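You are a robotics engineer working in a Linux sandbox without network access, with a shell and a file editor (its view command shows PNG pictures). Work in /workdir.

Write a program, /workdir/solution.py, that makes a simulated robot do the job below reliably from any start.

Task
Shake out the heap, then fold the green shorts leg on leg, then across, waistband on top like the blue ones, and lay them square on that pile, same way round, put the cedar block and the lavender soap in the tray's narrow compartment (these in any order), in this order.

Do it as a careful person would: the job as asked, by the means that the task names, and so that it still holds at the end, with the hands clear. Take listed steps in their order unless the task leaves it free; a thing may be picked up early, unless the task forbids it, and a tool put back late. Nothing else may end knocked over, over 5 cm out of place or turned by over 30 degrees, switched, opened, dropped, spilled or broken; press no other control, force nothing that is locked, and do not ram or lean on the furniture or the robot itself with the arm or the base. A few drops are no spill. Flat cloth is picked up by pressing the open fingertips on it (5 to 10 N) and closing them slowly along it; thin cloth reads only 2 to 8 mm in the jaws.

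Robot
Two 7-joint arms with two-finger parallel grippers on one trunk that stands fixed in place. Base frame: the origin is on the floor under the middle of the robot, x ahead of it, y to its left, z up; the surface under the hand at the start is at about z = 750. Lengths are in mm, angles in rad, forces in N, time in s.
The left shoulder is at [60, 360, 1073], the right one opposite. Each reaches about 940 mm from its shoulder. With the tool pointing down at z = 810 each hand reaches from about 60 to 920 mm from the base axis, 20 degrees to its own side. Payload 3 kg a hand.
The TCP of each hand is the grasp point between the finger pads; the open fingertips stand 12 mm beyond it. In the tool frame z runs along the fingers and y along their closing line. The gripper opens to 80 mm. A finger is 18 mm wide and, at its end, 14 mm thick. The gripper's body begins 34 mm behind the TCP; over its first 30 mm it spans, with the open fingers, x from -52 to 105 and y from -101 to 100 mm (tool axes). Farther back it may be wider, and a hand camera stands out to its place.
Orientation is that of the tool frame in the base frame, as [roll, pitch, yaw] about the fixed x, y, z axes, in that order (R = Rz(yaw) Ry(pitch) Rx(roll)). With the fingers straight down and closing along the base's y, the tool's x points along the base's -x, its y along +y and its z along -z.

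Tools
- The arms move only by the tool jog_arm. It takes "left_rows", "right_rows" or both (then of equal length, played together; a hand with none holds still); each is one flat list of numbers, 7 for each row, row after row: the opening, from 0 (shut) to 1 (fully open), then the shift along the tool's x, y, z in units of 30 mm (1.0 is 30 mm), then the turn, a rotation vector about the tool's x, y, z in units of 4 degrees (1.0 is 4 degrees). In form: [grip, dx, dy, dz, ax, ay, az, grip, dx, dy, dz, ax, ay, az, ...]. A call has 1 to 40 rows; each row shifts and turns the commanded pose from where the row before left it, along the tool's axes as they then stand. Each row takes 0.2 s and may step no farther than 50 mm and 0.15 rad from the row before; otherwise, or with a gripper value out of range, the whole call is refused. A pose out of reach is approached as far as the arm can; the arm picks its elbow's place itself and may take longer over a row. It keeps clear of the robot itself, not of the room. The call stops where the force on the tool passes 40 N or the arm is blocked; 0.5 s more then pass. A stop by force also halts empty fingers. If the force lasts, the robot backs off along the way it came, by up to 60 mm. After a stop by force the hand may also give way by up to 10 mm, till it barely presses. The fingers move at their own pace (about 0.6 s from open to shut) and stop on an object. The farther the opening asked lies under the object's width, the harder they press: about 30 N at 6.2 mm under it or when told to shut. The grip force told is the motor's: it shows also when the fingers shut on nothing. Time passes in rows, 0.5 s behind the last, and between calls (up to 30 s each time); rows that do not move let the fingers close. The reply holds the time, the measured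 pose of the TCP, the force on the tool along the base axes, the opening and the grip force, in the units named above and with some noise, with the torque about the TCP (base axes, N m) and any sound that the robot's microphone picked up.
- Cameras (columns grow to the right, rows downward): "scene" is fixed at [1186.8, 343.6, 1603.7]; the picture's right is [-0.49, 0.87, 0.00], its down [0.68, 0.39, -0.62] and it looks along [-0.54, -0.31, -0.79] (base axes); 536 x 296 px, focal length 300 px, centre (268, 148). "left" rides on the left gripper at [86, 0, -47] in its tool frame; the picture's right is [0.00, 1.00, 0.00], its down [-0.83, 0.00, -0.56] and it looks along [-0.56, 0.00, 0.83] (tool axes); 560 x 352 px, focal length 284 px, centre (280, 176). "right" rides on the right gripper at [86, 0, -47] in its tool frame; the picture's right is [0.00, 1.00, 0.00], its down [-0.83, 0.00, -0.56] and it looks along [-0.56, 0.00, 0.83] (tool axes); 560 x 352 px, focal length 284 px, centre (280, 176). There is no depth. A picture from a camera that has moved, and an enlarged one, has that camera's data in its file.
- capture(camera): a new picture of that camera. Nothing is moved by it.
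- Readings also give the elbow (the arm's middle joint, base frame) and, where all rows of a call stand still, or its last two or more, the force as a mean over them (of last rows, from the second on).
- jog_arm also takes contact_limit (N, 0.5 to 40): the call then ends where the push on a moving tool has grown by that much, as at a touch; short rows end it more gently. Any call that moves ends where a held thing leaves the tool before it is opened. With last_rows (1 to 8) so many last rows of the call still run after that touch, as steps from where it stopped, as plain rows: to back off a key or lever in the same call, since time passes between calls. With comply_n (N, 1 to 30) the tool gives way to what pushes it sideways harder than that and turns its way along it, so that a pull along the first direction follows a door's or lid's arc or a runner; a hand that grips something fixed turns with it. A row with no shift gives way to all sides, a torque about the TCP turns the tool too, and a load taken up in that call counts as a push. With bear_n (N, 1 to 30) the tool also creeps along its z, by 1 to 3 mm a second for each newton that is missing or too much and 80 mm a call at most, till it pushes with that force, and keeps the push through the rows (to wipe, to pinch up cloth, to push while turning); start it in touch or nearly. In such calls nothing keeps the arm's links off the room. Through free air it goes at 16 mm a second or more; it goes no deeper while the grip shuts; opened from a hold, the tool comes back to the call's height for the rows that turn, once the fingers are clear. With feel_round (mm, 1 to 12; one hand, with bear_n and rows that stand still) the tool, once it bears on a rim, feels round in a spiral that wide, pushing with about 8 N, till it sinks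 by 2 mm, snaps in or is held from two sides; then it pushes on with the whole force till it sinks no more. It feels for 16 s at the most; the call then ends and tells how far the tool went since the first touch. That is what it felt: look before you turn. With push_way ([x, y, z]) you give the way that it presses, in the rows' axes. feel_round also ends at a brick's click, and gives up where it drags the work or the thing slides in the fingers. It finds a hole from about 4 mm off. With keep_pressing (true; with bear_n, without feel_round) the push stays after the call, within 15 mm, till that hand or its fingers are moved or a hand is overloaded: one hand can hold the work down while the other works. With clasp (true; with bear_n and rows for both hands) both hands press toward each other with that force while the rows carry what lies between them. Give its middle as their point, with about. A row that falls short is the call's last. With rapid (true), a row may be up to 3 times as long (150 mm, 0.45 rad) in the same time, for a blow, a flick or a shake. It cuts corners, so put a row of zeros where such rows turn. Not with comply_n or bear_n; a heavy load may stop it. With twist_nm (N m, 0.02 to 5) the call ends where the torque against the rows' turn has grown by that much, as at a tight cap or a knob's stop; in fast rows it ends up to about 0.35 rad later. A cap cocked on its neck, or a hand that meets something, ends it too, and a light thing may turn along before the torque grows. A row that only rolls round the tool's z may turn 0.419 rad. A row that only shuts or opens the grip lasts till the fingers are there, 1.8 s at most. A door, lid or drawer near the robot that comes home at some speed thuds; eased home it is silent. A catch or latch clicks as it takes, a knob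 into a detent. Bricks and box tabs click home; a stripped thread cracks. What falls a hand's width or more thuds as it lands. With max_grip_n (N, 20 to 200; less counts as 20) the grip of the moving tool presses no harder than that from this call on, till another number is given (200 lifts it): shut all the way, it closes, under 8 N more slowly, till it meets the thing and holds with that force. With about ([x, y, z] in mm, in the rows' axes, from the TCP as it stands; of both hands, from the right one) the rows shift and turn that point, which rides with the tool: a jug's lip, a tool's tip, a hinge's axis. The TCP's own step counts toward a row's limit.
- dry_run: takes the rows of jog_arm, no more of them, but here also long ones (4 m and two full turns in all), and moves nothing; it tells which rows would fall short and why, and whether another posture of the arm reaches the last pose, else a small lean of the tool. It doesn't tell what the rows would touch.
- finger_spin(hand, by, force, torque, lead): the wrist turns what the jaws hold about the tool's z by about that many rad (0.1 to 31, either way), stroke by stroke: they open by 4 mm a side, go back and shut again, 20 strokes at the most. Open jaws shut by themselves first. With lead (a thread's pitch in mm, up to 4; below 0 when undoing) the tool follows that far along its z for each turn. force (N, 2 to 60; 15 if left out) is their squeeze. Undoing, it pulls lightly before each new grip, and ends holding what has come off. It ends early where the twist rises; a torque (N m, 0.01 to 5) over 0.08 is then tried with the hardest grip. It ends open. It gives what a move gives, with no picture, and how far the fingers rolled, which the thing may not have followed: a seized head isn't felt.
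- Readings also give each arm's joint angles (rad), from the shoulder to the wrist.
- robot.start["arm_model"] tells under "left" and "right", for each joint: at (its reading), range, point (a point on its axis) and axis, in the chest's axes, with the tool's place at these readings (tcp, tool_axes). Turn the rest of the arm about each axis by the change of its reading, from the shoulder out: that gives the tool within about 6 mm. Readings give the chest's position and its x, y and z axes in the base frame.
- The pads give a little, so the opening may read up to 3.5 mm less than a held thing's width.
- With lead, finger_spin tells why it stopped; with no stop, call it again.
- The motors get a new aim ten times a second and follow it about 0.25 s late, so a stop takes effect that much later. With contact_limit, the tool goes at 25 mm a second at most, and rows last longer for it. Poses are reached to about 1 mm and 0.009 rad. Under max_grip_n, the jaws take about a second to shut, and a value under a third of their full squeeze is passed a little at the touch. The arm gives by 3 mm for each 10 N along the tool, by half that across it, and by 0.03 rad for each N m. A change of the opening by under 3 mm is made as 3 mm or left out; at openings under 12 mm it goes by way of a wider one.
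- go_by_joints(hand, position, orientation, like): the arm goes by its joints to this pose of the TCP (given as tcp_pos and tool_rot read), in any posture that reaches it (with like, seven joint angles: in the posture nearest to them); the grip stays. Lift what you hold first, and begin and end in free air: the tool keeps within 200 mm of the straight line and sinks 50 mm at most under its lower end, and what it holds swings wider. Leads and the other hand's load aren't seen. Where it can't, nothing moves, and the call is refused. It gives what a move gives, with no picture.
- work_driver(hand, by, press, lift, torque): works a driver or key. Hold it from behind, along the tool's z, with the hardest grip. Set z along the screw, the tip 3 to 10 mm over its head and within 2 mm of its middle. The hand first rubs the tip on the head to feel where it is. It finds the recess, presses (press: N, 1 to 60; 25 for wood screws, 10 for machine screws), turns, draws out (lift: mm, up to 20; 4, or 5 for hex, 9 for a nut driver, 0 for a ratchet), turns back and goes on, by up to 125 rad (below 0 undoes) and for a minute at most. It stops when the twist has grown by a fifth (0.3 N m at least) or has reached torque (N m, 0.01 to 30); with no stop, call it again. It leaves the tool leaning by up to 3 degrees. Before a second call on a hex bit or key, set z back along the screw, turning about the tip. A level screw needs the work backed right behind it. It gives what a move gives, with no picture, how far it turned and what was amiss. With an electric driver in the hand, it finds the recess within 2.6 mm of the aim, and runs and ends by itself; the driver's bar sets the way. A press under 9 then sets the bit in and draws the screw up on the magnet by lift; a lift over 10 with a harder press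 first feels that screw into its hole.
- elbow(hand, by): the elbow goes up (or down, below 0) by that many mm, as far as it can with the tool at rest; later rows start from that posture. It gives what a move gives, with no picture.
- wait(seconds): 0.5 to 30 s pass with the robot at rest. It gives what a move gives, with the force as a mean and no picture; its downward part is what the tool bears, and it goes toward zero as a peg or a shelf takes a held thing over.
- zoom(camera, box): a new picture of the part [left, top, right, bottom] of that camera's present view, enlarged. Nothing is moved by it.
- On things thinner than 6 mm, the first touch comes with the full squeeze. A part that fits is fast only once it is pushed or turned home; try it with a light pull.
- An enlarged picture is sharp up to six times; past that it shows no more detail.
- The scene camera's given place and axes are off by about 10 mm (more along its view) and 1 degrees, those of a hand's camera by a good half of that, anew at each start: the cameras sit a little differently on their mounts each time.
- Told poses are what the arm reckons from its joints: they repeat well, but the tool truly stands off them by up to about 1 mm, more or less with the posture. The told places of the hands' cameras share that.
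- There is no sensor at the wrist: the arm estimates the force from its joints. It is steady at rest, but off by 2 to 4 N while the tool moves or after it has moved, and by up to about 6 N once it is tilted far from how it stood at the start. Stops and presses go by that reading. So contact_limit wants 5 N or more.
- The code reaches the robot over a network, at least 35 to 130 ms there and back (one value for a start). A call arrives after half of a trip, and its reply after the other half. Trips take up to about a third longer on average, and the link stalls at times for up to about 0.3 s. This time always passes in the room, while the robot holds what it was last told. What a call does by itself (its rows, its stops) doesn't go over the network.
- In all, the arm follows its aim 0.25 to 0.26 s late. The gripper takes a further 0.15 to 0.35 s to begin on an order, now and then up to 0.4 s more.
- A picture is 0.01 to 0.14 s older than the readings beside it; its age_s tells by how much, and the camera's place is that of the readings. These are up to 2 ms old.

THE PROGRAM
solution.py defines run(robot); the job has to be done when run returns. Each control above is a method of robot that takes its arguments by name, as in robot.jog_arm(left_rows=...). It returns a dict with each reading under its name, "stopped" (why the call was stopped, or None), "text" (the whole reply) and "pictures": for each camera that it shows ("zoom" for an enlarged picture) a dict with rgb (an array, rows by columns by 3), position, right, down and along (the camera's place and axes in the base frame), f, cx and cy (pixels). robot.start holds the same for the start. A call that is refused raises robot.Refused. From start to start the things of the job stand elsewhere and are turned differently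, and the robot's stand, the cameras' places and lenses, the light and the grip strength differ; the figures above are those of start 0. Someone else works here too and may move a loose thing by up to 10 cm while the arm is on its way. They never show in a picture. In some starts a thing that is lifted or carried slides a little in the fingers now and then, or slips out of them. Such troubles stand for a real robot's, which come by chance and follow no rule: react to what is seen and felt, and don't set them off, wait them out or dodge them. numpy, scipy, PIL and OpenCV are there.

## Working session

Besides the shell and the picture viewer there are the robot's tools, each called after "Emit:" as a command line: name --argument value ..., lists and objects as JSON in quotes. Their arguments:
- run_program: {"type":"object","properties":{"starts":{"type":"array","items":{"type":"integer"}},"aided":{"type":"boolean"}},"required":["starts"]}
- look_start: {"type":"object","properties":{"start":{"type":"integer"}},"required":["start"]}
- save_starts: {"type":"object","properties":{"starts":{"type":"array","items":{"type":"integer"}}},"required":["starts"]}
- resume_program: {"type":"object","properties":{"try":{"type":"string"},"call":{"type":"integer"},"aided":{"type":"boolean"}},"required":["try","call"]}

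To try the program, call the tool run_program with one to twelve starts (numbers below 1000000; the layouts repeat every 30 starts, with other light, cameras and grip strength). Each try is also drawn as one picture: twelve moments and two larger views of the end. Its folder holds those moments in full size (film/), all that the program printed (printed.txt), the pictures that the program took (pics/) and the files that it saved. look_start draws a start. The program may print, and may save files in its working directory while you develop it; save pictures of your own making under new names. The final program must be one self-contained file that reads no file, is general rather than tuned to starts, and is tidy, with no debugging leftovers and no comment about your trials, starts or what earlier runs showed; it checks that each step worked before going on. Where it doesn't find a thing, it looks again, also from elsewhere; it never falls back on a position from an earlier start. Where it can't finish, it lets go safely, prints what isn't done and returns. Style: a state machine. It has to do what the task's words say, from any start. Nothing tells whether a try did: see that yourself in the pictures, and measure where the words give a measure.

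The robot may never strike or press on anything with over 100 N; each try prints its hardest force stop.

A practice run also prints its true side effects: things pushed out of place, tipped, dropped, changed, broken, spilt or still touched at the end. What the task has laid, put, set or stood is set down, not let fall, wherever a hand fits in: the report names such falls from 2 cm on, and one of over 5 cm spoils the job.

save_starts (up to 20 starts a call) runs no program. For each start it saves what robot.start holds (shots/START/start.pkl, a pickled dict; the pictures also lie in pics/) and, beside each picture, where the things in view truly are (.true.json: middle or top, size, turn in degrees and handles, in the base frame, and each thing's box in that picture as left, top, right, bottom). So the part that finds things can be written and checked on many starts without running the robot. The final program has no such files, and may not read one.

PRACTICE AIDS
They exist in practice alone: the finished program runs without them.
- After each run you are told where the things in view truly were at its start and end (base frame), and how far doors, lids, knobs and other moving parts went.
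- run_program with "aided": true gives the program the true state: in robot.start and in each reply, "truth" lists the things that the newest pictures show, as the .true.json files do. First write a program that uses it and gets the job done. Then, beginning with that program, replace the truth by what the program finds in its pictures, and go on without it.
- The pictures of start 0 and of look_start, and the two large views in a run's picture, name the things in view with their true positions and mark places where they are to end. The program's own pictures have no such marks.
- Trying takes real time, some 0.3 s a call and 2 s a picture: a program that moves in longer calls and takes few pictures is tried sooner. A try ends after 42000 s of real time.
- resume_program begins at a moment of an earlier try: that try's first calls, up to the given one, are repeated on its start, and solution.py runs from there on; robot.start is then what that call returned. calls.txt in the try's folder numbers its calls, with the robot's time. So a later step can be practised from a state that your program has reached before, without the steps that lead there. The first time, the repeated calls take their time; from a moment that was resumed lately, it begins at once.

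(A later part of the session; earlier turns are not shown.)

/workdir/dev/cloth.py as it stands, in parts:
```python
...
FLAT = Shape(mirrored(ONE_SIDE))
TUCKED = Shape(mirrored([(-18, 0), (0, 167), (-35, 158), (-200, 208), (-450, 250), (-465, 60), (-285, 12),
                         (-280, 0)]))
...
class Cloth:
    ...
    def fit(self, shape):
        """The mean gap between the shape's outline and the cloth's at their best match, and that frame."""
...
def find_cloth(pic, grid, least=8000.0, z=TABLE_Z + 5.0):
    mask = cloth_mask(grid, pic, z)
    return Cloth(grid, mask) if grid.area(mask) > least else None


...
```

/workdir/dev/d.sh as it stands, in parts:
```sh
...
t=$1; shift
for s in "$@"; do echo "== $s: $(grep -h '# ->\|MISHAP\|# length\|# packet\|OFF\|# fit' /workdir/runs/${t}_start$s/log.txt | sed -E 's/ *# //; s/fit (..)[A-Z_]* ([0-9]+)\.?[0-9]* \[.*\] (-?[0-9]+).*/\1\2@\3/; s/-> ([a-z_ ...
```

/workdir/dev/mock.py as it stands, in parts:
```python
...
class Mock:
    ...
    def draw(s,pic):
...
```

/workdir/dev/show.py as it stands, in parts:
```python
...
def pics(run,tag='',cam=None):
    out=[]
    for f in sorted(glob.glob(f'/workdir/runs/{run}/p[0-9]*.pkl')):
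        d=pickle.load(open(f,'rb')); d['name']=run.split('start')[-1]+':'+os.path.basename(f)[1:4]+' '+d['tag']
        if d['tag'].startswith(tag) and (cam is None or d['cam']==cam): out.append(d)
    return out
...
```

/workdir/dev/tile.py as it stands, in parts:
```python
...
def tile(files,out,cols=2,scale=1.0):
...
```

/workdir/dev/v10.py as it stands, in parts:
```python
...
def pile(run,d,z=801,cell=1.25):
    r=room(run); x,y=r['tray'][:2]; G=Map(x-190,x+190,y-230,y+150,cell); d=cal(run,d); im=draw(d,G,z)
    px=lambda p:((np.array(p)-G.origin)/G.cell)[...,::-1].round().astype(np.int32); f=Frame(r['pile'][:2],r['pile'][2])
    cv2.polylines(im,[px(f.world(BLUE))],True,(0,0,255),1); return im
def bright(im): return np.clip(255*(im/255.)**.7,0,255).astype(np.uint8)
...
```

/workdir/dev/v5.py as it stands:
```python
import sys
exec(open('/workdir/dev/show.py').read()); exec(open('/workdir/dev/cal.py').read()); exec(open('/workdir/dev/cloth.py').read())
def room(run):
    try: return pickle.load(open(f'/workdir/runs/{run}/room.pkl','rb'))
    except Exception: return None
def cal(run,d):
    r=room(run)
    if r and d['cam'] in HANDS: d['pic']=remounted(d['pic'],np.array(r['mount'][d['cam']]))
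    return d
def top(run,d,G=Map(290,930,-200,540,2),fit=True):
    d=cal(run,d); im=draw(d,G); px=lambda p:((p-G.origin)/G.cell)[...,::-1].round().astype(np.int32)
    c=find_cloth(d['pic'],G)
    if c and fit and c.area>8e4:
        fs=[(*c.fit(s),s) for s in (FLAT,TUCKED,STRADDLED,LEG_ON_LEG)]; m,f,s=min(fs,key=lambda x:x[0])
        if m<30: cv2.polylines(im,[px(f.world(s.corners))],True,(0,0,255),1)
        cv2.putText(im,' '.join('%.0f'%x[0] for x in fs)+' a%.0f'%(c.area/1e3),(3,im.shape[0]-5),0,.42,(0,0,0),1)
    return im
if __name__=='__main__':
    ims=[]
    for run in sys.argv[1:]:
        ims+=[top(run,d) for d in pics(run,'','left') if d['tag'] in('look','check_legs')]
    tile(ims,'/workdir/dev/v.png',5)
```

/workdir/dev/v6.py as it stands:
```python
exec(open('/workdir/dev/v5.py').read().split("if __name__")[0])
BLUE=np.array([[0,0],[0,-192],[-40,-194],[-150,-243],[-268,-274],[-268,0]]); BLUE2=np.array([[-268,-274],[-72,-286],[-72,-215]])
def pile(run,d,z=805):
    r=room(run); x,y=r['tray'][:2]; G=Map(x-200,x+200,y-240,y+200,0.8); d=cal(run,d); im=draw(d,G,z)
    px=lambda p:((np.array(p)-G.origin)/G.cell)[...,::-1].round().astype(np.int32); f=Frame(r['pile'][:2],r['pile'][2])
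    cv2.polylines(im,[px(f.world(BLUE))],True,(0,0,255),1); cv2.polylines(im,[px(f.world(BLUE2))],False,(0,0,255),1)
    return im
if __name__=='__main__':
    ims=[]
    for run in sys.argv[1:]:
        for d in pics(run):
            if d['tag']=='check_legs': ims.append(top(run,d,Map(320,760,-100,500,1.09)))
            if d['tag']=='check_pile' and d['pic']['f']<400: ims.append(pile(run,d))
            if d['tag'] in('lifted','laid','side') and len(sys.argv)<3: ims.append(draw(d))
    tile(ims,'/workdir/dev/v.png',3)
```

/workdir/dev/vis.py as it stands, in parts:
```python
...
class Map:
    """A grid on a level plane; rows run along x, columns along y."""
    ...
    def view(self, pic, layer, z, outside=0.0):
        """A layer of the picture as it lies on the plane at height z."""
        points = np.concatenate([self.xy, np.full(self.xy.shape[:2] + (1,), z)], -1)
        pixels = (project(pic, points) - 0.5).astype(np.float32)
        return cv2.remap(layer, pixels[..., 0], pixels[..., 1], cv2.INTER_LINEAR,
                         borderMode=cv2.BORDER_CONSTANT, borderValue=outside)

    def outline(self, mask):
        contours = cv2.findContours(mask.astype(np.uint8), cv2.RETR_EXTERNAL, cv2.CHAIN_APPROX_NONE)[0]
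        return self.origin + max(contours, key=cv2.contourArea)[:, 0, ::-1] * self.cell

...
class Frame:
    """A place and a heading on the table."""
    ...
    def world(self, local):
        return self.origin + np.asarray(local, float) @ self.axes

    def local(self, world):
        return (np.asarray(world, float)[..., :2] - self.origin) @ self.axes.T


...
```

```bash
cd /workdir && for s in 40 34 59; do echo == $s; grep -B3 'MISHAP\|stopped' runs/024_start$s/log.txt | sed -E 's/\| [-0-9 /.]+//; s/ out of reach, approached as far as the arm can//; s/array//g; s/  +/ /g' | cut -c1-260; done
```

```text
== 40
[48 91.7s 1134r] take_corners L(425 329 771) g75.9 f(-2 -0 2) R(479 -3 772) g75.9 f(-0 1 0) 
[49 94.9s 1177r] take_corners L(426 328 765) g2.4 f(1 -2 8) R(479 -2 765) g4.3 f(-2 0 8) 
[50 98.0s 1231r] spread L(529 336 1338) g2.2 f(-1 -3 -0) R(530 34 1338) g4.3 f(-1 3 -0) 
[51 99.2s 1249r] spread L(529 339 1338) g2.2 f(0 -4 -1) R(528 31 1338) g4.3 f(-2 2 -1) stopped in row 3 (left hand): the force on the tool changed by as much as was asked; the commanded pose now lies on the row's line, as far along as the tool got
--
[134 322.2s 3668r] take_corners L(410 388 774) g75.6 f(-1 -1 1) R(410 54 775) g75.9 f(-1 0 2) 
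[135 331.2s 3800r] take_corners L(411 388 765) g4.3 f(0 -1 7) R(410 56 765) g6.5 f(0 2 6) 
[136 334.6s 3859r] spread L(530 338 1337) g4.1 f(-1 -2 -0) R(529 35 1338) g3.8 f(-2 1 -0) 
[137 336.1s 3877r] spread L(531 347 1337) g4.3 f(-2 -4 -1) R(529 25 1339) g3.8 f(-3 4 -0) stopped in row 4 (left hand): the force on the tool changed by as much as was asked; the commanded pose now lies on the row's line, as far along as the tool got
--
[172 431.1s 4950r] fetch L(451 186 1261) g79.9 f(-2 -1 2) R(507 -370 901) g75.9 f(-2 0 2) 
[173 433.0s 4952r] fetch L(451 187 1261) g79.9 f(-2 -0 2) R(507 -370 838) g75.9 f(-1 -0 2) 
[174 437.4s 5000r] fetch L(451 187 1261) g79.9 f(-2 -1 2) R(507 -370 823) g0.0 f(-1 1 2) 
 # MISHAP fetch the cloth is not in the fingers
--
[182 449.4s 5034r] fetch L(453 190 1264) g79.9 f(-1 -1 0) R(608 -352 901) g75.6 f(-2 1 2) 
[183 450.6s 5042r] fetch L(452 190 1264) g79.9 f(-1 -0 1) R(608 -351 839) g75.6 f(-1 0 2) 
[184 454.9s 5145r] fetch L(453 190 1264) g79.9 f(-1 0 1) R(608 -351 819) g0.0 f(-0 2 1) 
 # MISHAP fetch the cloth is not in the fingers
== 34
[59 117.5s 1487r] take_corners L(418 394 771) g76.0 f(0 -0 -1) R(396 60 770) g76.0 f(0 -1 0) 
[60 122.9s 1563r] take_corners L(419 393 764) g4.1 f(0 -4 7) R(396 62 764) g4.1 f(2 2 6) 
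[61 126.1s 1610r] spread L(533 351 1336) g4.1 f(-1 -3 -2) R(532 45 1335) g4.1 f(-1 2 -0) 
[62 127.5s 1629r] spread L(532 358 1335) g4.1 f(-0 -4 -2) R(532 37 1336) g4.1 f(0 3 -2) stopped in row 4 (right hand): the force on the tool changed by as much as was asked; the commanded pose now lies on the row's line, as far along as the tool got
--
[98] capture right take_block
 # carry cedar block [ 750.9 -203.1] 92.81 {'take': Way([ 751. -203. 767.],183,[20. 1.],1.0), 'put': Way([ 484. -170. 773.],92,[ 1. -20.],None), 'width': np.float64(70.0)}
[99 228.8s 2799r] take_block L(452 190 1264) g80.1 f(-0 1 -0) R(752 -202 796) g79.6 f(0 -2 1) 
[100 231.0s 2801r] take_block L(452 190 1264) g80.1 f(-0 0 0) R(752 -202 764) g79.6 f(-1 -2 1) stopped in row 7 (right hand): the force on the tool passed its limit at 40 N (the readings are from after the stop); the commanded pose is now the measured one
[101 232.8s 2803r] take_block L(452 190 1264) g80.1 f(0 0 0) R(752 -202 764) g70.2 f(0 -1 -1) 
[102 237.7s 2811r] put_block L(452 190 1264) g80.1 f(-0 -0 -1) R(483 -170 816) g70.2 f(-1 -2 0) 
[103 238.7s 2812r] put_block L(452 190 1264) g80.1 f(0 0 -1) R(483 -170 801) g70.2 f(0 -1 0) 
[104 241.4s 2817r] put_block L(452 190 1264) g80.1 f(0 0 -1) R(484 -169 770) g70.2 f(0 -1 1) stopped in row 9 (right hand): the force on the tool changed by as much as was asked; the commanded pose now lies on the row's line, as far along as the tool got
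--
[111] capture right take_block
 # carry lavender soap [ 777.4 -325.4] 86.76 {'take': Way([ 777. -325. 767.],177,[0. 0.],1.0), 'put': Way([ 603. -166. 773.],-88,[0. 0.],None), 'width': np.float64(66.0)}
[112 249.5s 2828r] take_block L(452 190 1264) g80.1 f(-1 0 -2) R(777 -326 801) g80.1 f(-0 -1 0) 
[113 251.2s 2830r] take_block L(452 190 1264) g80.1 f(-1 0 -2) R(778 -326 786) g80.1 f(1 -0 2) stopped in row 5 (right hand): the force on the tool changed by as much as was asked; the commanded pose now lies on the row's line, as far along as the tool got
 # MISHAP take_block the fingers came down on something
--
[126 274.9s 2861r] put_block L(452 190 1264) g80.1 f(-1 -0 -1) R(626 -93 815) g66.5 f(-1 -0 0) 
[127 277.3s 2864r] put_block L(453 190 1264) g80.1 f(-1 0 -1) R(604 -165 815) g66.5 f(0 -0 0) 
[128 278.4s 2866r] put_block L(452 190 1264) g80.1 f(-1 0 -1) R(604 -165 801) g66.5 f(-0 -2 0) 
[129 280.8s 2870r] put_block L(453 190 1264) g80.1 f(-1 0 -1) R(604 -165 772) g66.5 f(0 -1 2) stopped in row 9 (right hand): the force on the tool changed by as much as was asked; the commanded pose now lies on the row's line, as far along as the tool got
== 59
[48 87.8s 1077r] take_corners L(429 390 770) g75.7 f(2 -1 -0) R(424 46 771) g75.9 f(-1 -0 1) 
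[49 91.9s 1136r] take_corners L(430 387 765) g4.3 f(1 -8 7) R(424 50 764) g5.0 f(-2 9 7) 
[50 95.2s 1190r] spread L(532 344 1336) g4.3 f(0 -2 -2) R(532 45 1335) g4.8 f(-1 2 -0) 
[51 96.5s 1212r] spread L(531 350 1337) g4.3 f(1 -5 -2) R(532 38 1335) g4.8 f(0 4 -2) stopped in row 4 (left hand): the force on the tool changed by as much as was asked; the commanded pose now lies on the row's line, as far along as the tool got
--
[125] capture right take_tail
[126 296.5s 3486r] take_tail L(561 362 1236) g5.5 f(1 -1 -2) R(562 31 833) g75.6 f(-1 -0 0) 
[127 298.5s 3509r] take_tail L(561 361 1236) g5.5 f(2 -2 -2) R(563 29 771) g75.6 f(-1 0 1) 
[128 302.3s 3571r] take_tail L(561 361 1236) g5.5 f(2 -2 -2) R(564 29 763) g4.2 f(-2 -1 -0) stopped in row 7 (right hand): the force on the tool passed its limit at 40 N (the readings are from after the stop); the commanded pose is now the measured one
--
[145 338.7s 3930r] take_corners L(393 374 775) g75.7 f(1 -1 -2) R(404 34 775) g76.0 f(1 1 1) 
[146 345.0s 4011r] take_corners L(393 373 765) g4.3 f(2 -6 5) R(404 37 765) g5.3 f(-3 4 9) 
[147 348.2s 4062r] spread L(531 349 1337) g4.3 f(-0 -2 -3) R(530 43 1336) g5.2 f(0 1 -2) 
[148 349.5s 4080r] spread L(531 355 1337) g4.3 f(0 -4 -2) R(529 37 1337) g5.2 f(-1 3 -2) stopped in row 4 (left hand): the force on the tool changed by as much as was asked; the commanded pose now lies on the row's line, as far along as the tool got
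--
[173] capture right fold_across
[174 425.7s 4718r] fold_across L(361 134 838) g75.9 f(2 1 -1) R(658 150 832) g76.0 f(-0 0 0) 
[175 426.8s 4736r] fold_across L(406 135 775) g75.9 f(2 -0 1) R(614 147 771) g76.2 f(-1 0 4) 
[176 430.5s 4847r] fold_across L(407 135 768) g18.2 f(1 1 4) R(615 147 770) g17.6 f(-2 1 2) stopped in row 6 (left hand): the held thing left the tool; the commanded pose is now the measured one
```

```bash
cd /workdir && sed -n 286,301p dev/job.py; grep -h ' fetch ' runs/024_start{59,55,56,36}/log.txt | sed -E 's/\| [-0-9 /.]+//; s/L\([^R]*//' | cut -c1-200 | head -24; grep -h ' fold_legs ' runs/024_start{53,37}/log.txt | sed -E 's/\| [-0-9 /.]+//' | cut -c1-110 | head -22
```

```text
        middle = np.mean([p.pos for p in pinches.values()], 0)
        wide = {h: p.pos + 75.0 * UP + unit(p.pos - middle) * max(150.0 - np.linalg.norm(p.pos - middle), 0.0)
                for h, p in pinches.items()}
        if not self.travel({h: Way(wide[h], p.yaw, p.tilt, p.opening / 80.0) for h, p in pinches.items()}):
            raise Mishap("a hand did not get over the cloth")

    def press(self, pinches, force=PRESS, settle=3):
        """Presses the open fingertips on the cloth and closes them slowly along it."""
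        arms = self.arms
        self.go({h: [Way(p.pos + 40.0 * UP), Way(p.pos - 12.0 * p.rot[:, 2])] for h, p in pinches.items()}, step=30.0)
        arms.play({h: [(*arms.aim[h], p.opening / 80.0 * part) for part in [1.0] * settle + [0.75, 0.5, 0.25, 0.0]]
                   for h, p in pinches.items()}, bear_n=force)
        if arms.last["stopped"]:
            arms.play({h: [(*arms.aim[h], 0.0)] * 2 for h in pinches})
        self.check_hold(*pinches)

[86 203.7s 2484r] fetch R(527 -362 898) g75.9 f(0 0 1) 
[87 205.0s 2485r] fetch R(528 -362 834) g75.9 f(-0 0 0) 
[88 210.0s 2567r] fetch R(528 -362 810) g7.1 f(0 -1 8) 
[89 211.9s 2602r] fetch R(528 -362 924) g4.9 f(-2 0 -2) 
[185 452.9s 5471r] fetch R(521 -364 900) g75.6 f(-1 -1 -1) 
[186 454.0s 5479r] fetch R(521 -363 837) g75.6 f(-2 0 1) 
[187 458.2s 5607r] fetch R(522 -363 811) g7.6 f(-1 2 7) 
[188 460.1s 5682r] fetch R(519 -364 924) g7.1 f(-2 -1 -2) 
[83 191.0s 2435r] fetch R(519 -365 898) g75.8 f(-2 1 1) 
[84 192.1s 2438r] fetch R(520 -365 835) g75.8 f(-1 2 -1) 
[85 198.2s 2553r] fetch R(520 -365 810) g6.8 f(-3 -2 6) 
[86 199.8s 2583r] fetch R(517 -364 923) g3.9 f(-1 0 -1) 
[97 228.0s 2879r] fetch R(525 -380 900) g75.6 f(-1 -0 0) 
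[98 229.3s 2881r] fetch R(525 -379 836) g75.6 f(-1 1 1) 
[99 234.6s 2958r] fetch R(525 -380 810) g7.8 f(-0 0 7) 
[100 235.8s 2979r] fetch R(525 -379 925) g7.1 f(-0 2 -2) 
[186 461.3s 5670r] fetch R(522 -367 897) g76.0 f(-1 0 -0) 
[187 462.5s 5678r] fetch R(523 -367 835) g76.0 f(-0 0 1) 
[188 472.2s 5985r] fetch R(523 -367 810) g7.7 f(-1 1 7) 
[189 473.9s 6030r] fetch R(523 -368 923) g5.0 f(-0 1 -2) 
[125 302.6s 3443r] fetch R(526 -373 903) g76.0 f(1 -0 0) 
[126 303.8s 3444r] fetch R(527 -373 839) g76.0 f(1 -1 -0) 
[127 310.4s 3555r] fetch R(528 -374 809) g3.4 f(-1 -1 6) 
[128 311.6s 3579r] fetch R(528 -373 923) g3.4 f(-0 -0 -3) 
  # -> fold_legs  ['heap', 'ends', 'waist'] 193088.0
[60 129.7s 1657r] fold_legs L(868 130 845) g80.0 f(-0 -0 0) R(569 102 866) g80.0 f(2 -1 -1) left hand out of r
  # MISHAP fold_legs a hand did not get over the cloth
  # -> fold_legs  ['heap', 'ends', 'waist'] 192832.0
[69 155.9s 1680r] fold_legs L(870 129 840) g80.0 f(0 0 1) R(565 99 863) g80.0 f(-0 -2 -2) right hand out of re
  # MISHAP fold_legs a hand did not get over the cloth
  # -> fold_legs  ['ends', 'hems', 'waist'] 175372.0
[131 313.9s 3234r] fold_legs L(860 132 842) g80.0 f(1 -1 1) R(557 120 838) g80.0 f(1 -0 0) 
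[132 315.1s 3236r] fold_legs L(860 133 840) g80.0 f(1 -0 0) R(558 120 772) g80.0 f(1 -2 -0) 
[133 318.7s 3264r] fold_legs L(861 133 840) g80.0 f(1 0 0) R(559 121 764) g34.4 f(-0 1 6) 
[134 321.0s 3281r] fold_legs L(861 132 840) g80.0 f(1 0 0) R(559 122 766) g34.1 f(2 1 -3) right hand out of re
  # MISHAP fold_legs a move was stopped
  # -> fold_legs  ['ends', 'hems', 'waist'] 182508.0
[87 178.8s 2136r] fold_legs L(778 180 837) g79.6 f(1 1 0) R(475 183 838) g80.1 f(-1 2 0) 
[88 179.9s 2141r] fold_legs L(778 180 837) g79.6 f(1 0 1) R(484 182 772) g80.1 f(-1 0 -1) 
[89 182.7s 2170r] fold_legs L(778 180 837) g79.6 f(1 1 1) R(484 182 764) g34.8 f(0 0 5) 
[90 184.3s 2177r] fold_legs L(778 180 837) g79.6 f(1 1 1) R(488 187 809) g79.4 f(0 0 0) 
[91 185.6s 2182r] fold_legs L(769 180 774) g79.6 f(0 0 -0) R(488 186 770) g79.4 f(-0 0 0) 
[92 194.6s 2310r] fold_legs L(769 180 766) g6.4 f(1 0 6) R(489 188 765) g7.7 f(-0 -1 7) 
[93 199.6s 2403r] fold_legs L(741 371 1094) g6.2 f(1 -0 -0) R(740 89 1095) g4.6 f(-1 1 0) 
[94 202.2s 2448r] fold_legs L(741 371 1093) g6.2 f(0 -1 -1) R(740 89 1094) g4.6 f(-1 1 -0) 
[95 206.6s 2524r] fold_legs L(420 369 776) g6.2 f(2 -0 2) R(420 87 775) g4.2 f(1 1 2) 
```

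```bash
cd /workdir && python3 dev/v10.py 024 59 56 58 36 46
```

```text
(no output)
```

View /workdir/dev/v.png

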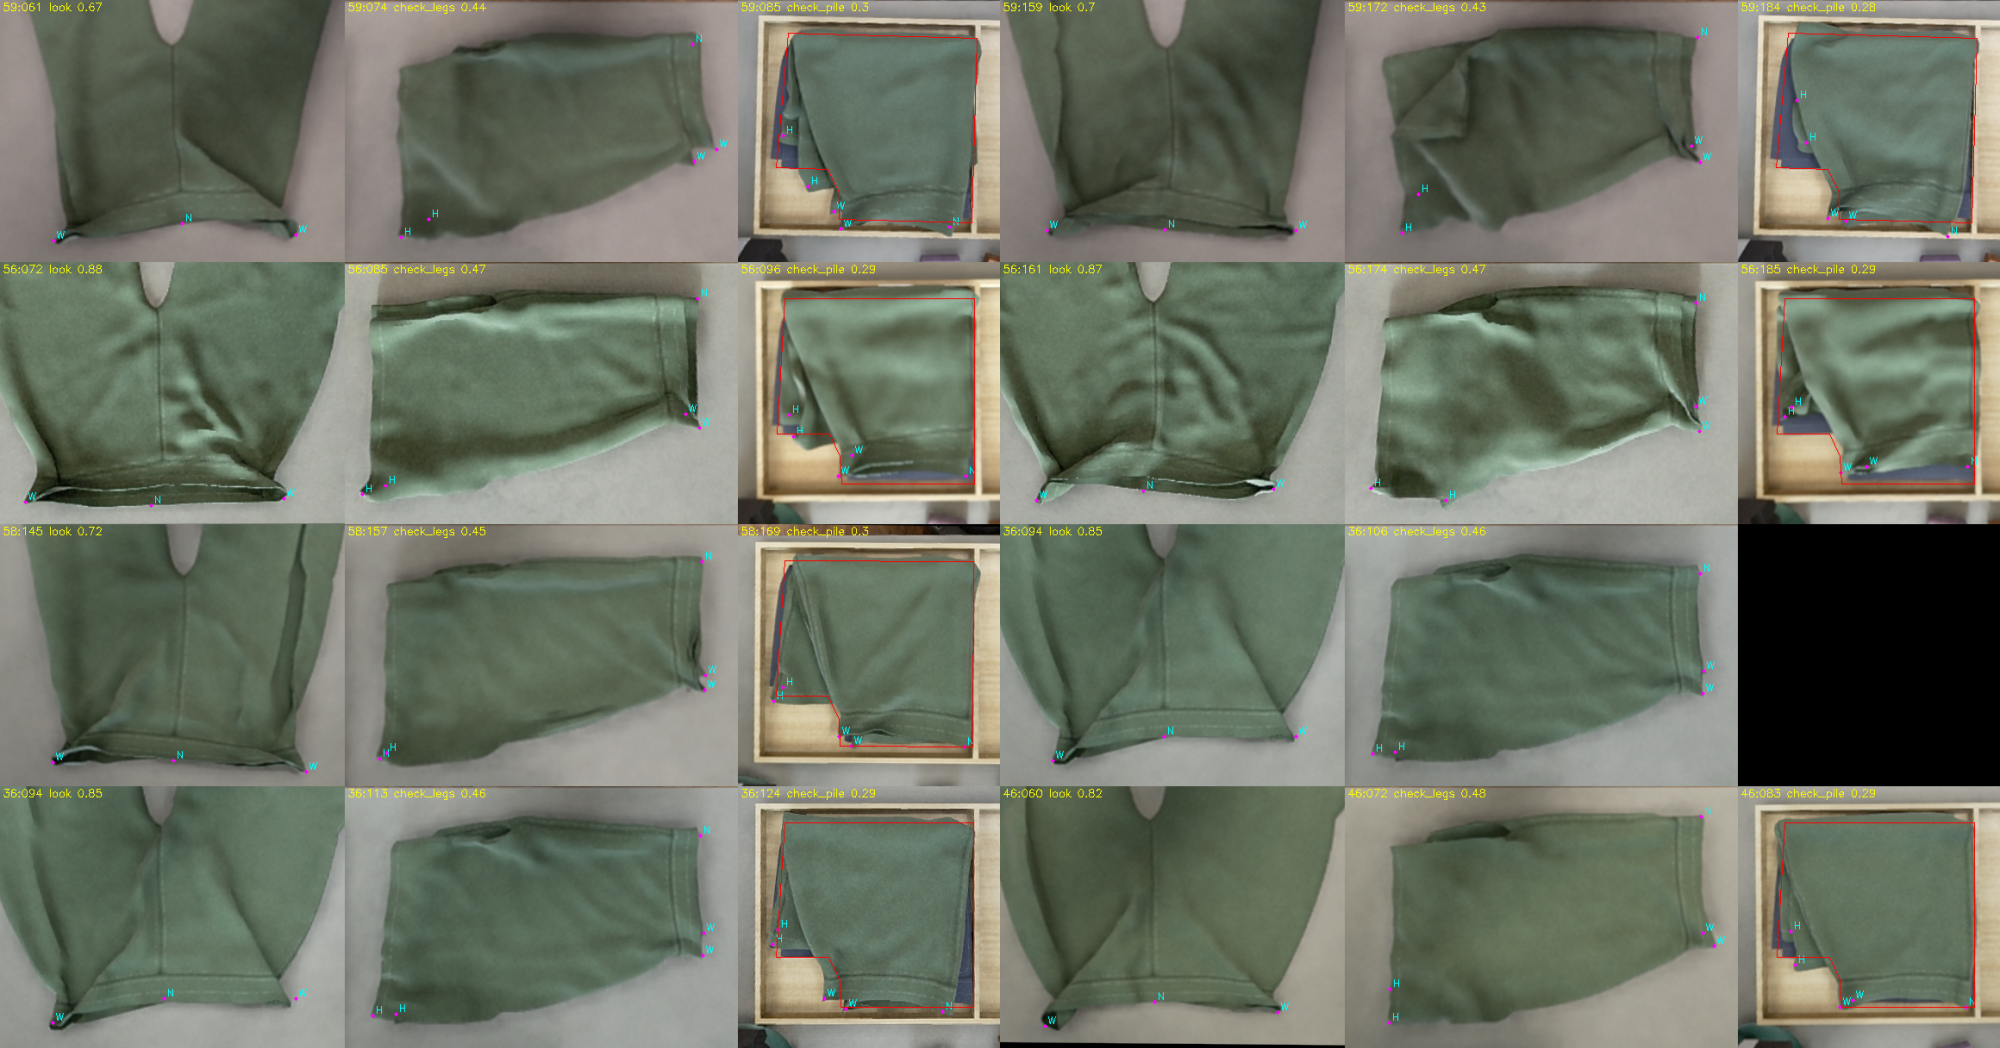

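```bash
cd /workdir && cat dev/e14.py | head -30; cat dev/show.py | sed -n 4,26p; cat > dev/rb.py <<'E'
exec(open('/workdir/dev/v5.py').read().split("if __name__")[0])
import os,re
for run in sorted(os.listdir('/workdir/runs')):
    if run[:3] not in sys.argv[1:]: continue
    r=room(run)
    if not r: continue
    L=open(f'/workdir/runs/{run}/log.txt').read().split('\n')
    ds=pics(run)
    for i,d in enumerate(ds):
        if d['tag']=='look' and d['cam']=='left':
            n=int(d['name'].split(':')[1])
            k=[j for j,l in enumerate(L) if l.startswith(f'[{n}]')][0]
            if not any('-> fold_legs' in l for l in L[k:k+6]): continue
            c=find_cloth(cal(run,d)['pic'],Map(r['near']-60,r['near']+720,r['tray'][1]-150,r['left']+80,2.0))
            t=[t for t in d['truth'] if t['name']=='green shorts'][0]; N=np.array(t['neck'])
            edge=c.outline[abs(c.outline[:,1]-N[1])<10,0].max()
            g=[re.findall(r' g([\d.]+)',l) for l in L[k:k+16] if ' fold_legs L' in l]
            s=f'{run:12s} {n:3d} neck in {edge-N[0]:4.0f} z {N[2]:.0f} top {t["top_z"]:.0f} gaps {[x for x in g if float(x[0])<30][:2]}'
            nxt=[e for e in ds[i+1:] if e['tag'] in('check_pile','look')][:1]
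            if nxt and nxt[0]['tag']=='check_pile':
                e=nxt[0]; t=[t for t in e['truth'] if t['name']=='green shorts'][0]; P=Frame(r['pile'][:2],r['pile'][2])
                s+=f' | packet neck {P.local(t["neck"]).round()} z {t["neck"][2]:.0f} top {t["top_z"]:.0f}'
            print(s)
E
python3 dev/rb.py 020 021 022 024
```

```text
LIMIT=300
_cp=Job.check_pile
def _side(self,tag):
    arms=self.arms; arms.tag=tag
    c=project(arms.robot.start['pictures']['scene'],[*self.pile.world(-FOLDED/2),800.0])
    arms.zoom('scene',[c[0]-55,c[1]-32,c[0]+55,c[1]+32])
    m=self.pile.world(-FOLDED/2)
    self.travel({'left':view('left',[m[0],m[1]+480,930],[m[0],m[1],800],-90)})
    arms.zoom('left',[140,100,420,250])
def check_pile(self):
    r=_cp(self)
    if self.neat:
        _side(self,'side')
        arms=self.arms; arms.tag='pat'
        tilts={"left": tilt_toward(self.pile.origin - SHOULDER["left"][:2], 25.0), "right": np.array([12.0, 0.0])}
        st=lambda h:[(*self.pile.world(FOLD_REST+[0,0]),PILE_Z-TABLE_Z+h,self.pile.yaw+90.0)]
        w=self.together(st(130.0),tilts)
        self.travel({h:Way(w[h][0].pos,w[h][0].yaw,w[h][0].tilt,0.1) for h in HANDS})
        arms.move(self.together(st(60.0),tilts),step=30.0)
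        arms.move(self.together(st(22.0),tilts),step=10.0)
        arms.move(self.together(st(100.0),tilts),step=20.0)
        self.overview(); arms.tag='patted'; self.see('right')
        _side(self,'side2')
        self.overview()
    return r
Job.check_pile=check_pile
def pics(run,tag='',cam=None):
    out=[]
    for f in sorted(glob.glob(f'/workdir/runs/{run}/p[0-9]*.pkl')):
        d=pickle.load(open(f,'rb')); d['name']=run.split('start')[-1]+':'+os.path.basename(f)[1:4]+' '+d['tag']
        if d['tag'].startswith(tag) and (cam is None or d['cam']==cam): out.append(d)
    return out
def runs(n): return sorted([os.path.basename(r) for r in glob.glob(f'/workdir/runs/{n:03d}_start*')],key=lambda s:int(s.split('start')[1].split('_')[0]))
def shorts(d):
    for x in d['truth'] or []:
        if x['name']=='green shorts': return x
def draw(d,G=None,z=755,mask=False,marks=True):
    p=d['pic']; im=(G.view(p,p['rgb'],z) if G else p['rgb'])[...,::-1].copy()
    if mask and G:
        m=cloth_mask(G,p,z); cv2.drawContours(im,cv2.findContours(m.astype('u1'),cv2.RETR_LIST,cv2.CHAIN_APPROX_NONE)[0],-1,(0,0,255),1)
    t=shorts(d)
    if t and marks:
        for n,c in zip('HHWWN',t['own_corners']+[t['neck']]):
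            uv=project(p,c)
            if G: uv=((unproject(p,uv,z)[:2]-G.origin)/G.cell)[::-1]
            if np.abs(uv).max()>1e4: continue
            u,v=uv.round().astype(int); cv2.circle(im,(u,v),2,(255,0,255),-1); cv2.putText(im,n,(u+3,v-3),0,.4,(255,255,0),1)
    cv2.putText(im,d['name']+(f" {t['lies_open']}" if t else ''),(3,12),0,.42,(0,255,255),1)
    return imTraceback (most recent call last):
  File "/workdir/dev/rb.py", line 11, in <module>
    n=int(d['name'].split(':')[1])
ValueError: invalid literal for int() with base 10: '011 look'
```

```bash
cd /workdir && sed -i "s/split(':')\[1\])/split(':')[1][:3])/" dev/rb.py && python3 dev/rb.py 020 021 022 024
```

```text
021_start0    60 neck in   85 z 779 top 790 gaps [['5.2', '4.7'], ['4.4', '4.4']] | packet neck [-81. -25.] z 840 top 841
021_start11   61 neck in    2 z 755 top 786 gaps [['5.8', '4.0'], ['5.8', '4.0']] | packet neck [-19. -12.] z 814 top 830
021_start13   87 neck in    0 z 761 top 786 gaps [['6.1', '4.0'], ['6.1', '4.0']] | packet neck [  2. -22.] z 794 top 827
021_start15   77 neck in    0 z 752 top 789 gaps [['5.6', '10.2'], ['5.6', '3.0']]
021_start15  131 neck in    3 z 756 top 780 gaps [['7.2', '4.3'], ['6.9', '3.8']] | packet neck [-14. -10.] z 815 top 829
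021_start16   88 neck in   10 z 767 top 792 gaps [['7.0', '2.3'], ['5.1', '2.3']]
021_start17   77 neck in    0 z 754 top 789 gaps [['3.6', '3.5'], ['3.5', '3.5']] | packet neck [ -6. -32.] z 819 top 836
021_start18   61 neck in    1 z 754 top 788 gaps [['5.5', '5.2'], ['5.5', '4.8']] | packet neck [ -4. -28.] z 816 top 820
021_start19   59 neck in    3 z 763 top 787 gaps [['6.0', '11.6'], ['5.2', '4.8']] | packet neck [-14. -27.] z 816 top 829
021_start20   76 neck in    0 z 752 top 785 gaps [['5.5', '3.5'], ['5.3', '3.3']] | packet neck [-18. -15.] z 807 top 832
021_start3   104 neck in    1 z 768 top 790 gaps [['5.5', '3.6'], ['5.2', '3.6']] | packet neck [-11. -40.] z 811 top 837
021_start9    94 neck in    1 z 754 top 788 gaps [['5.4', '4.5'], ['5.1', '4.5']] | packet neck [ -9. -19.] z 813 top 828
022_start10   91 neck in    1 z 754 top 780 gaps [['6.0', '4.0'], ['5.6', '4.0']] | packet neck [-10. -44.] z 799 top 832
022_start21  110 neck in    2 z 757 top 785 gaps [['5.4', '4.1'], ['5.4', '4.1']] | packet neck [  3. -42.] z 806 top 835
022_start22  109 neck in    1 z 754 top 785 gaps [['5.3', '4.0'], ['5.2', '3.9']] | packet neck [-13.  -6.] z 820 top 832
022_start24   77 neck in   -1 z 753 top 782 gaps [['6.1', '4.6'], ['5.5', '4.0']] | packet neck [-23. -57.] z 790 top 824
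022_start26  113 neck in    8 z 760 top 786 gaps [['6.7', '1.9'], ['4.8', '1.9']]
022_start27   60 neck in    8 z 757 top 785 gaps [['5.5', '7.0'], ['5.5', '6.2']]
022_start4   100 neck in   -3 z 752 top 785 gaps [['5.2', '3.3'], ['5.2', '3.3']]
022_start7    77 neck in   -4 z 752 top 780 gaps [['5.3', '6.8'], ['5.3', '4.9']] | packet neck [ -8. -35.] z 813 top 823
022_start8    84 neck in    0 z 751 top 786 gaps [['7.0', '3.8'], ['6.2', '3.8']]
024_start34   70 neck in   67 z 767 top 804 gaps [['6.6', '3.9'], ['6.5', '3.9']] | packet neck [-96. -11.] z 812 top 852
024_start36   94 neck in    3 z 756 top 784 gaps [['7.5', '4.1'], ['5.4', '4.1']] | packet neck [ -4. -47.] z 819 top 824
024_start36  185 neck in    0 z 754 top 777 gaps [['5.8', '3.7'], ['5.4', '3.7']]
024_start37   86 neck in    9 z 755 top 786 gaps [['6.4', '7.7'], ['6.2', '4.6']] | packet neck [  5. -34.] z 812 top 826
024_start38   72 neck in    1 z 756 top 784 gaps [['5.6', '4.8'], ['5.5', '4.6']] | packet neck [ -2. -14.] z 814 top 826
024_start40   61 neck in   -1 z 756 top 794 gaps [['5.4', '3.5'], ['5.4', '3.5']] | packet neck [-13. -20.] z 815 top 830
024_start40  147 neck in    0 z 752 top 786 gaps [['5.1', '3.8'], ['5.1', '3.8']] | packet neck [-16. -29.] z 790 top 823
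024_start46   60 neck in   -1 z 755 top 782 gaps [['6.6', '4.2'], ['5.2', '4.2']] | packet neck [ -6. -14.] z 814 top 830
024_start51   61 neck in    9 z 756 top 785 gaps [['6.0', '4.8'], ['5.3', '4.6']] | packet neck [ -9. -39.] z 806 top 824
024_start53   59 neck in    2 z 761 top 794 gaps []
024_start53   68 neck in    2 z 761 top 794 gaps []
024_start53  130 neck in    2 z 760 top 789 gaps []
024_start55   59 neck in    5 z 757 top 782 gaps [['8.3', '4.8'], ['7.2', '4.7']] | packet neck [ -8. -28.] z 812 top 836
024_start55  151 neck in   -2 z 755 top 781 gaps [['7.5', '7.8'], ['5.5', '3.9']] | packet neck [  6. -32.] z 808 top 831
024_start56   72 neck in    0 z 761 top 787 gaps [['5.3', '3.9'], ['5.2', '3.9']] | packet neck [-16. -14.] z 811 top 827
024_start56  161 neck in    0 z 761 top 786 gaps [['6.3', '4.1'], ['6.2', '3.9']] | packet neck [-27. -10.] z 807 top 830
024_start58  145 neck in    2 z 769 top 787 gaps [['5.0', '3.8'], ['5.0', '3.8']] | packet neck [ -6. -16.] z 814 top 824
024_start59   61 neck in    0 z 751 top 791 gaps [['5.5', '3.9'], ['5.3', '3.8']] | packet neck [ 12. -30.] z 793 top 824
024_start59  159 neck in    2 z 757 top 785 gaps [['6.2', '4.3'], ['5.5', '4.2']] | packet neck [ 17. -35.] z 808 top 827
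```

```bash
cd /workdir && cat > dev/rb2.py <<'E'
exec(open('/workdir/dev/v10.py').read().split("\nif __name__")[0])
ims=[]
for run,n in (('021_start0',60),('024_start34',70),('024_start56',72),('024_start55',59)):
    r=room(run); ds=pics(run); i=[k for k,d in enumerate(ds) if d['name'].split(':')[1][:3]==f'{n:03d}'][0]
    nn=r['near']
    a=draw(cal(run,ds[i]),Map(nn+200,nn+540,-60,440,1.0))
    e=[e for e in ds[i+1:] if e['tag']=='check_legs'][0]; b=draw(cal(run,e),Map(nn,nn+340,r['left']-420,r['left']-30,1.0))
    e=[e for e in ds[i+1:] if e['tag']=='check_pile'][0]; c=pile(run,e,cell=1.0)[20:360]
    ims.append(bright(np.hstack([a[:340,:500],b[:340,:390],c[:340,:380]])))
cv2.imwrite('/workdir/dev/v.png',np.vstack(ims))
E
python3 dev/rb2.py; grep -h ' spread ' runs/021_start0/log.txt runs/024_start34/log.txt runs/024_start38/log.txt | sed -E 's/stopped in.*/STOP/' | awk 'NR>0' | cut -c1-170 | sed -n '11,20p;31,40p'
```

```text
[52 107.0s 1373r] spread L(532 363 1340) g3.4 f(-1 -8 -2) R(532 35 1339) g4.2 f(0 8 -2) | 465 39 893 / 590 367 889 / 538 381 1336 / 534 18 1345 / 520 185 1328 0.12 1353.0
[53 109.7s 1403r] spread L(533 363 1340) g3.4 f(-0 -7 -0) R(533 35 1339) g4.2 f(1 8 -2) | 651 -35 909 / 727 373 926 / 539 381 1335 / 536 18 1345 / 521 185 1327 0.34 1352.
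[54 112.5s 1436r] spread L(282 365 1330) g3.4 f(-1 -8 -1) R(282 37 1330) g4.2 f(0 9 -1) | 249 38 876 / 294 413 878 / 288 383 1326 / 284 20 1336 / 269 187 1318 0.12 1344.0
[55 118.6s 1518r] spread L(800 365 778) g3.1 f(-1 -9 0) R(802 31 779) g4.2 f(-2 7 3) | 389 22 767 / 414 499 763 / 806 382 771 / 803 13 783 / 795 183 770 0.74 791.0 
[56 120.9s 1547r] spread L(800 362 780) g35.9 f(0 -1 -1) R(802 32 780) g36.1 f(1 -1 0) | 390 22 767 / 414 499 763 / 788 366 770 / 792 25 801 / 763 176 776 0.76 807.0 
[57 121.9s 1558r] spread L(835 369 803) g36.1 f(-1 -1 0) R(837 28 802) g36.1 f(1 -1 0) | 390 22 767 / 414 499 763 / 827 362 788 / 851 28 784 / 765 177 777 0.8 794.0 
[117 286.1s 3473r] spread L(535 428 1337) g4.4 f(-1 0 -1) R(535 -26 1337) g3.1 f(0 1 -0) | 577 457 914 / 556 -37 1328 / 639 269 1120 / 522 418 1325 / 583 384 1242 0.24 13
[118 287.5s 3500r] spread L(535 447 1337) g4.4 f(-0 -1 -1) R(535 -47 1337) g3.1 f(-1 2 -1) | 561 439 914 / 556 -58 1329 / 629 271 1130 / 522 437 1325 / 581 395 1247 0.23 
[119 288.3s 3517r] spread L(535 445 1337) g4.4 f(-1 -1 -2) R(535 -44 1337) g3.1 f(-0 2 -1) | 567 446 914 / 556 -55 1328 / 633 271 1129 / 522 435 1325 / 582 394 1247 0.23 
[120 290.8s 3569r] spread L(536 444 1336) g4.4 f(1 -0 -2) R(537 -45 1336) g3.1 f(0 1 -1) | 822 403 1019 / 558 -56 1327 / 641 290 1115 / 523 433 1324 / 592 401 1246 0.39 1
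[51 107.4s 1442r] spread L(798 448 774) g35.9 f(1 1 -0) R(797 -54 772) g36.4 f(1 -0 1) | 816 -68 760 / 781 426 785 / 399 416 761 / 376 47 761 / 381 224 752 0.72 790.0 
[52 108.4s 1455r] spread L(832 450 798) g35.9 f(-0 1 -1) R(832 -53 797) g36.4 f(-1 -0 0) | 821 -65 759 / 850 427 757 / 399 416 761 / 376 47 761 / 381 224 752 0.73 789.0 
[61 126.1s 1610r] spread L(533 351 1336) g4.1 f(-1 -3 -2) R(532 45 1335) g4.1 f(-1 2 -0) | 572 3 899 / 583 350 876 / 543 369 1328 / 544 25 1339 / 514 189 1325 0.14 1351.0
[62 127.5s 1629r] spread L(532 358 1335) g4.1 f(-0 -4 -2) R(532 37 1336) g4.1 f(0 3 -2) | 534 -3 897 / 551 356 877 / 540 372 1326 / 542 18 1340 / 509 184 1316 0.15 1353.0
[63 128.3s 1640r] spread L(531 361 1340) g4.1 f(-0 -8 -3) R(530 36 1339) g4.1 f(-0 7 -2) | 579 26 901 / 553 362 884 / 539 375 1331 / 540 16 1343 / 509 184 1320 0.12 1356.
[64 131.0s 1675r] spread L(531 360 1340) g4.1 f(0 -7 -2) R(532 35 1339) g4.1 f(1 7 -1) | 782 32 987 / 735 365 935 / 539 374 1331 / 542 15 1343 / 511 183 1319 0.34 1356.0 
[65 133.8s 1711r] spread L(281 361 1331) g4.1 f(0 -5 -2) R(280 37 1332) g4.1 f(1 6 -1) | 281 44 888 / 298 349 871 / 288 375 1322 / 291 18 1336 / 259 185 1312 0.14 1348.0 
[66 140.0s 1799r] spread L(799 361 780) g4.1 f(-1 -9 3) R(796 32 778) g4.1 f(-0 8 2) | 394 -7 772 / 387 480 767 / 805 373 771 / 804 12 781 / 781 183 760 0.75 795.0 
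[67 142.8s 1841r] spread L(799 357 780) g35.9 f(-2 0 0) R(797 34 780) g36.0 f(0 0 -0) | 394 -6 772 / 387 480 767 / 795 378 774 / 781 36 809 / 765 191 756 0.77 810.0 
[68 143.9s 1858r] spread L(833 367 802) g36.0 f(-1 1 -1) R(832 27 800) g36.0 f(0 -2 1) | 394 -6 772 / 387 480 768 / 805 386 778 / 826 34 802 / 769 201 766 0.8 805.0 
```

View /workdir/dev/v.png

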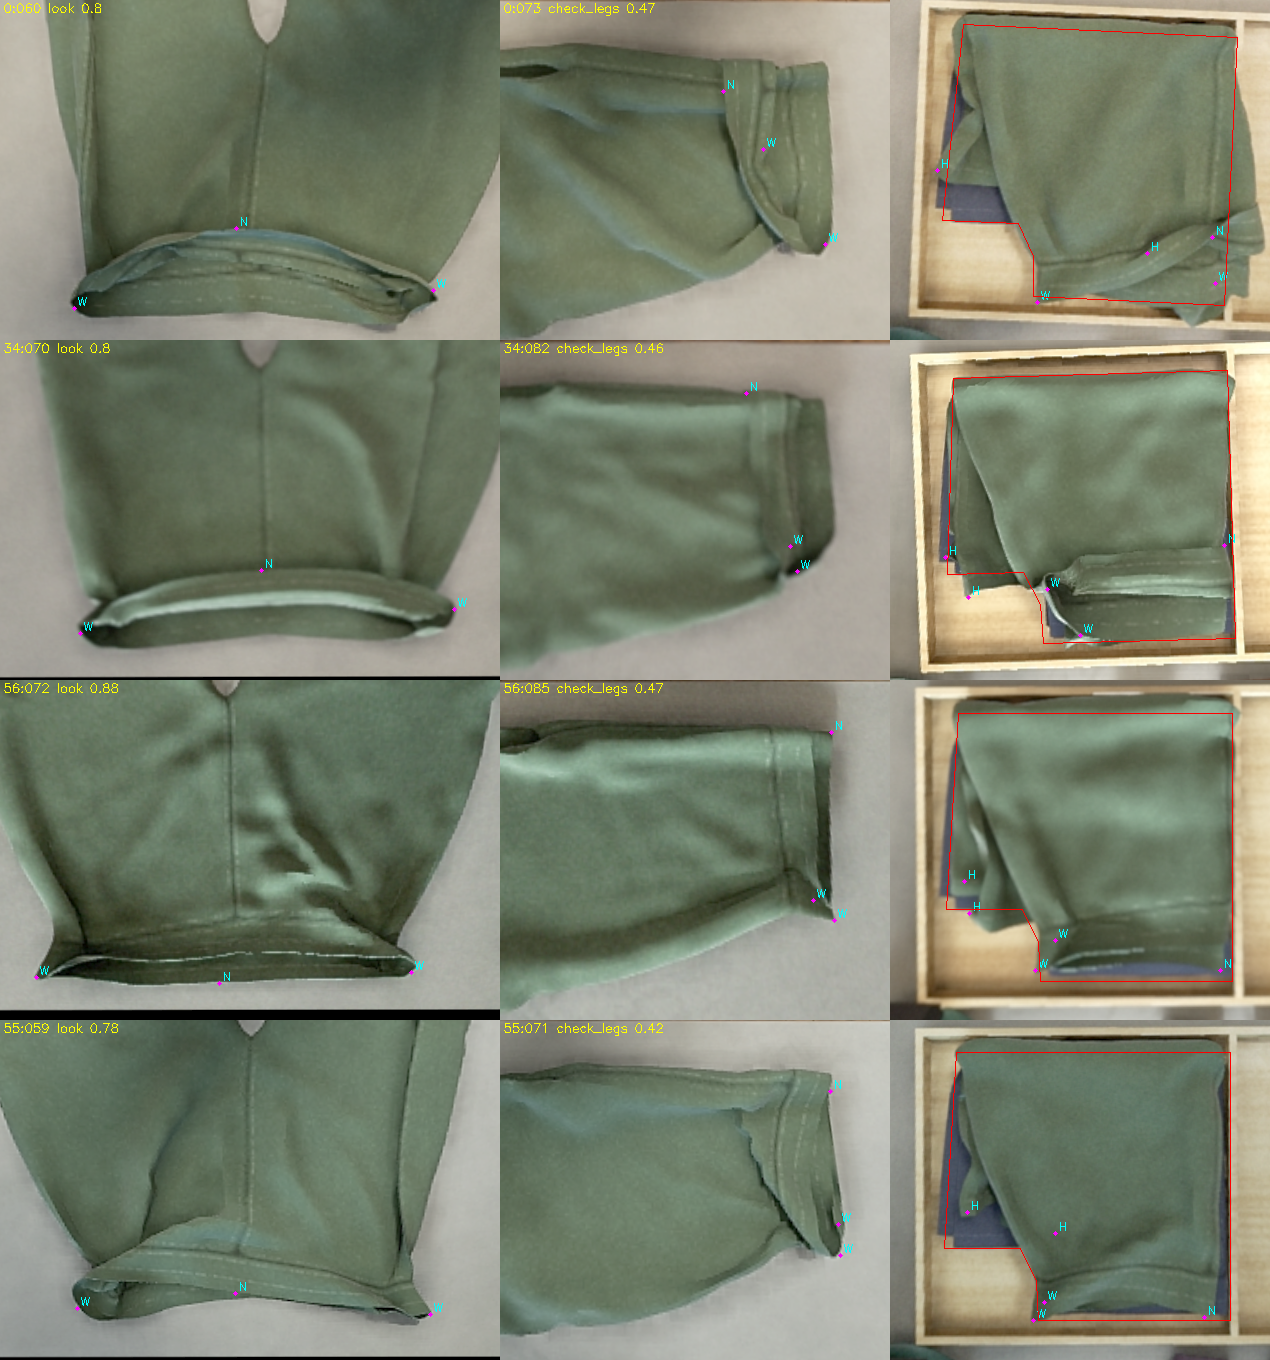

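```bash
cd /workdir && cat > dev/rb3.py <<'E'
exec(open('/workdir/dev/v10.py').read().split("\nif __name__")[0])
import os,re
ims=[];S=[]
for run in sorted(os.listdir('/workdir/runs')):
    if run[:3] not in sys.argv[1:]: continue
    r=room(run)
    if not r: continue
    L=open(f'/workdir/runs/{run}/log.txt').read().split('\n')
    for d in pics(run,'look','left'):
        n=int(d['name'].split(':')[1][:3]); k=[j for j,l in enumerate(L) if l.startswith(f'[{n}]')][0]
        dec=[l for l in L[k:k+8] if '# ->' in l]
        if not dec or "'waist']" not in dec[0]: continue
        d=cal(run,d); c=find_cloth(d['pic'],Map(r['near']-60,r['near']+720,r['tray'][1]-150,r['left']+80,2.0))
        g,f=min((c.fit(s) for s in (FLAT,TUCKED)),key=lambda x:x[0])
        if g>22: continue
        G=Map(-150,30,-215,215,1.5); G.xy=f.world(G.xy); im=bright(G.view(d['pic'],d['pic']['rgb'],755)[...,::-1].copy())
        cv2.putText(im,f'{len(S)} {run[1:3]}:{run[9:]}:{n} '+dec[0].split()[2][:6],(2,11),0,.42,(0,255,255),1); ims.append(im); S.append((run,n,d['pic'],c,f))
pickle.dump([(a,b,p,c.outline,f.origin,f.yaw) for a,b,p,c,f in S],open('/tmp/ww.pkl','wb'))
tile(ims,'/workdir/dev/v.png',7)
E
python3 dev/rb3.py 020 021 022 024
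```

```text
(no output)
```

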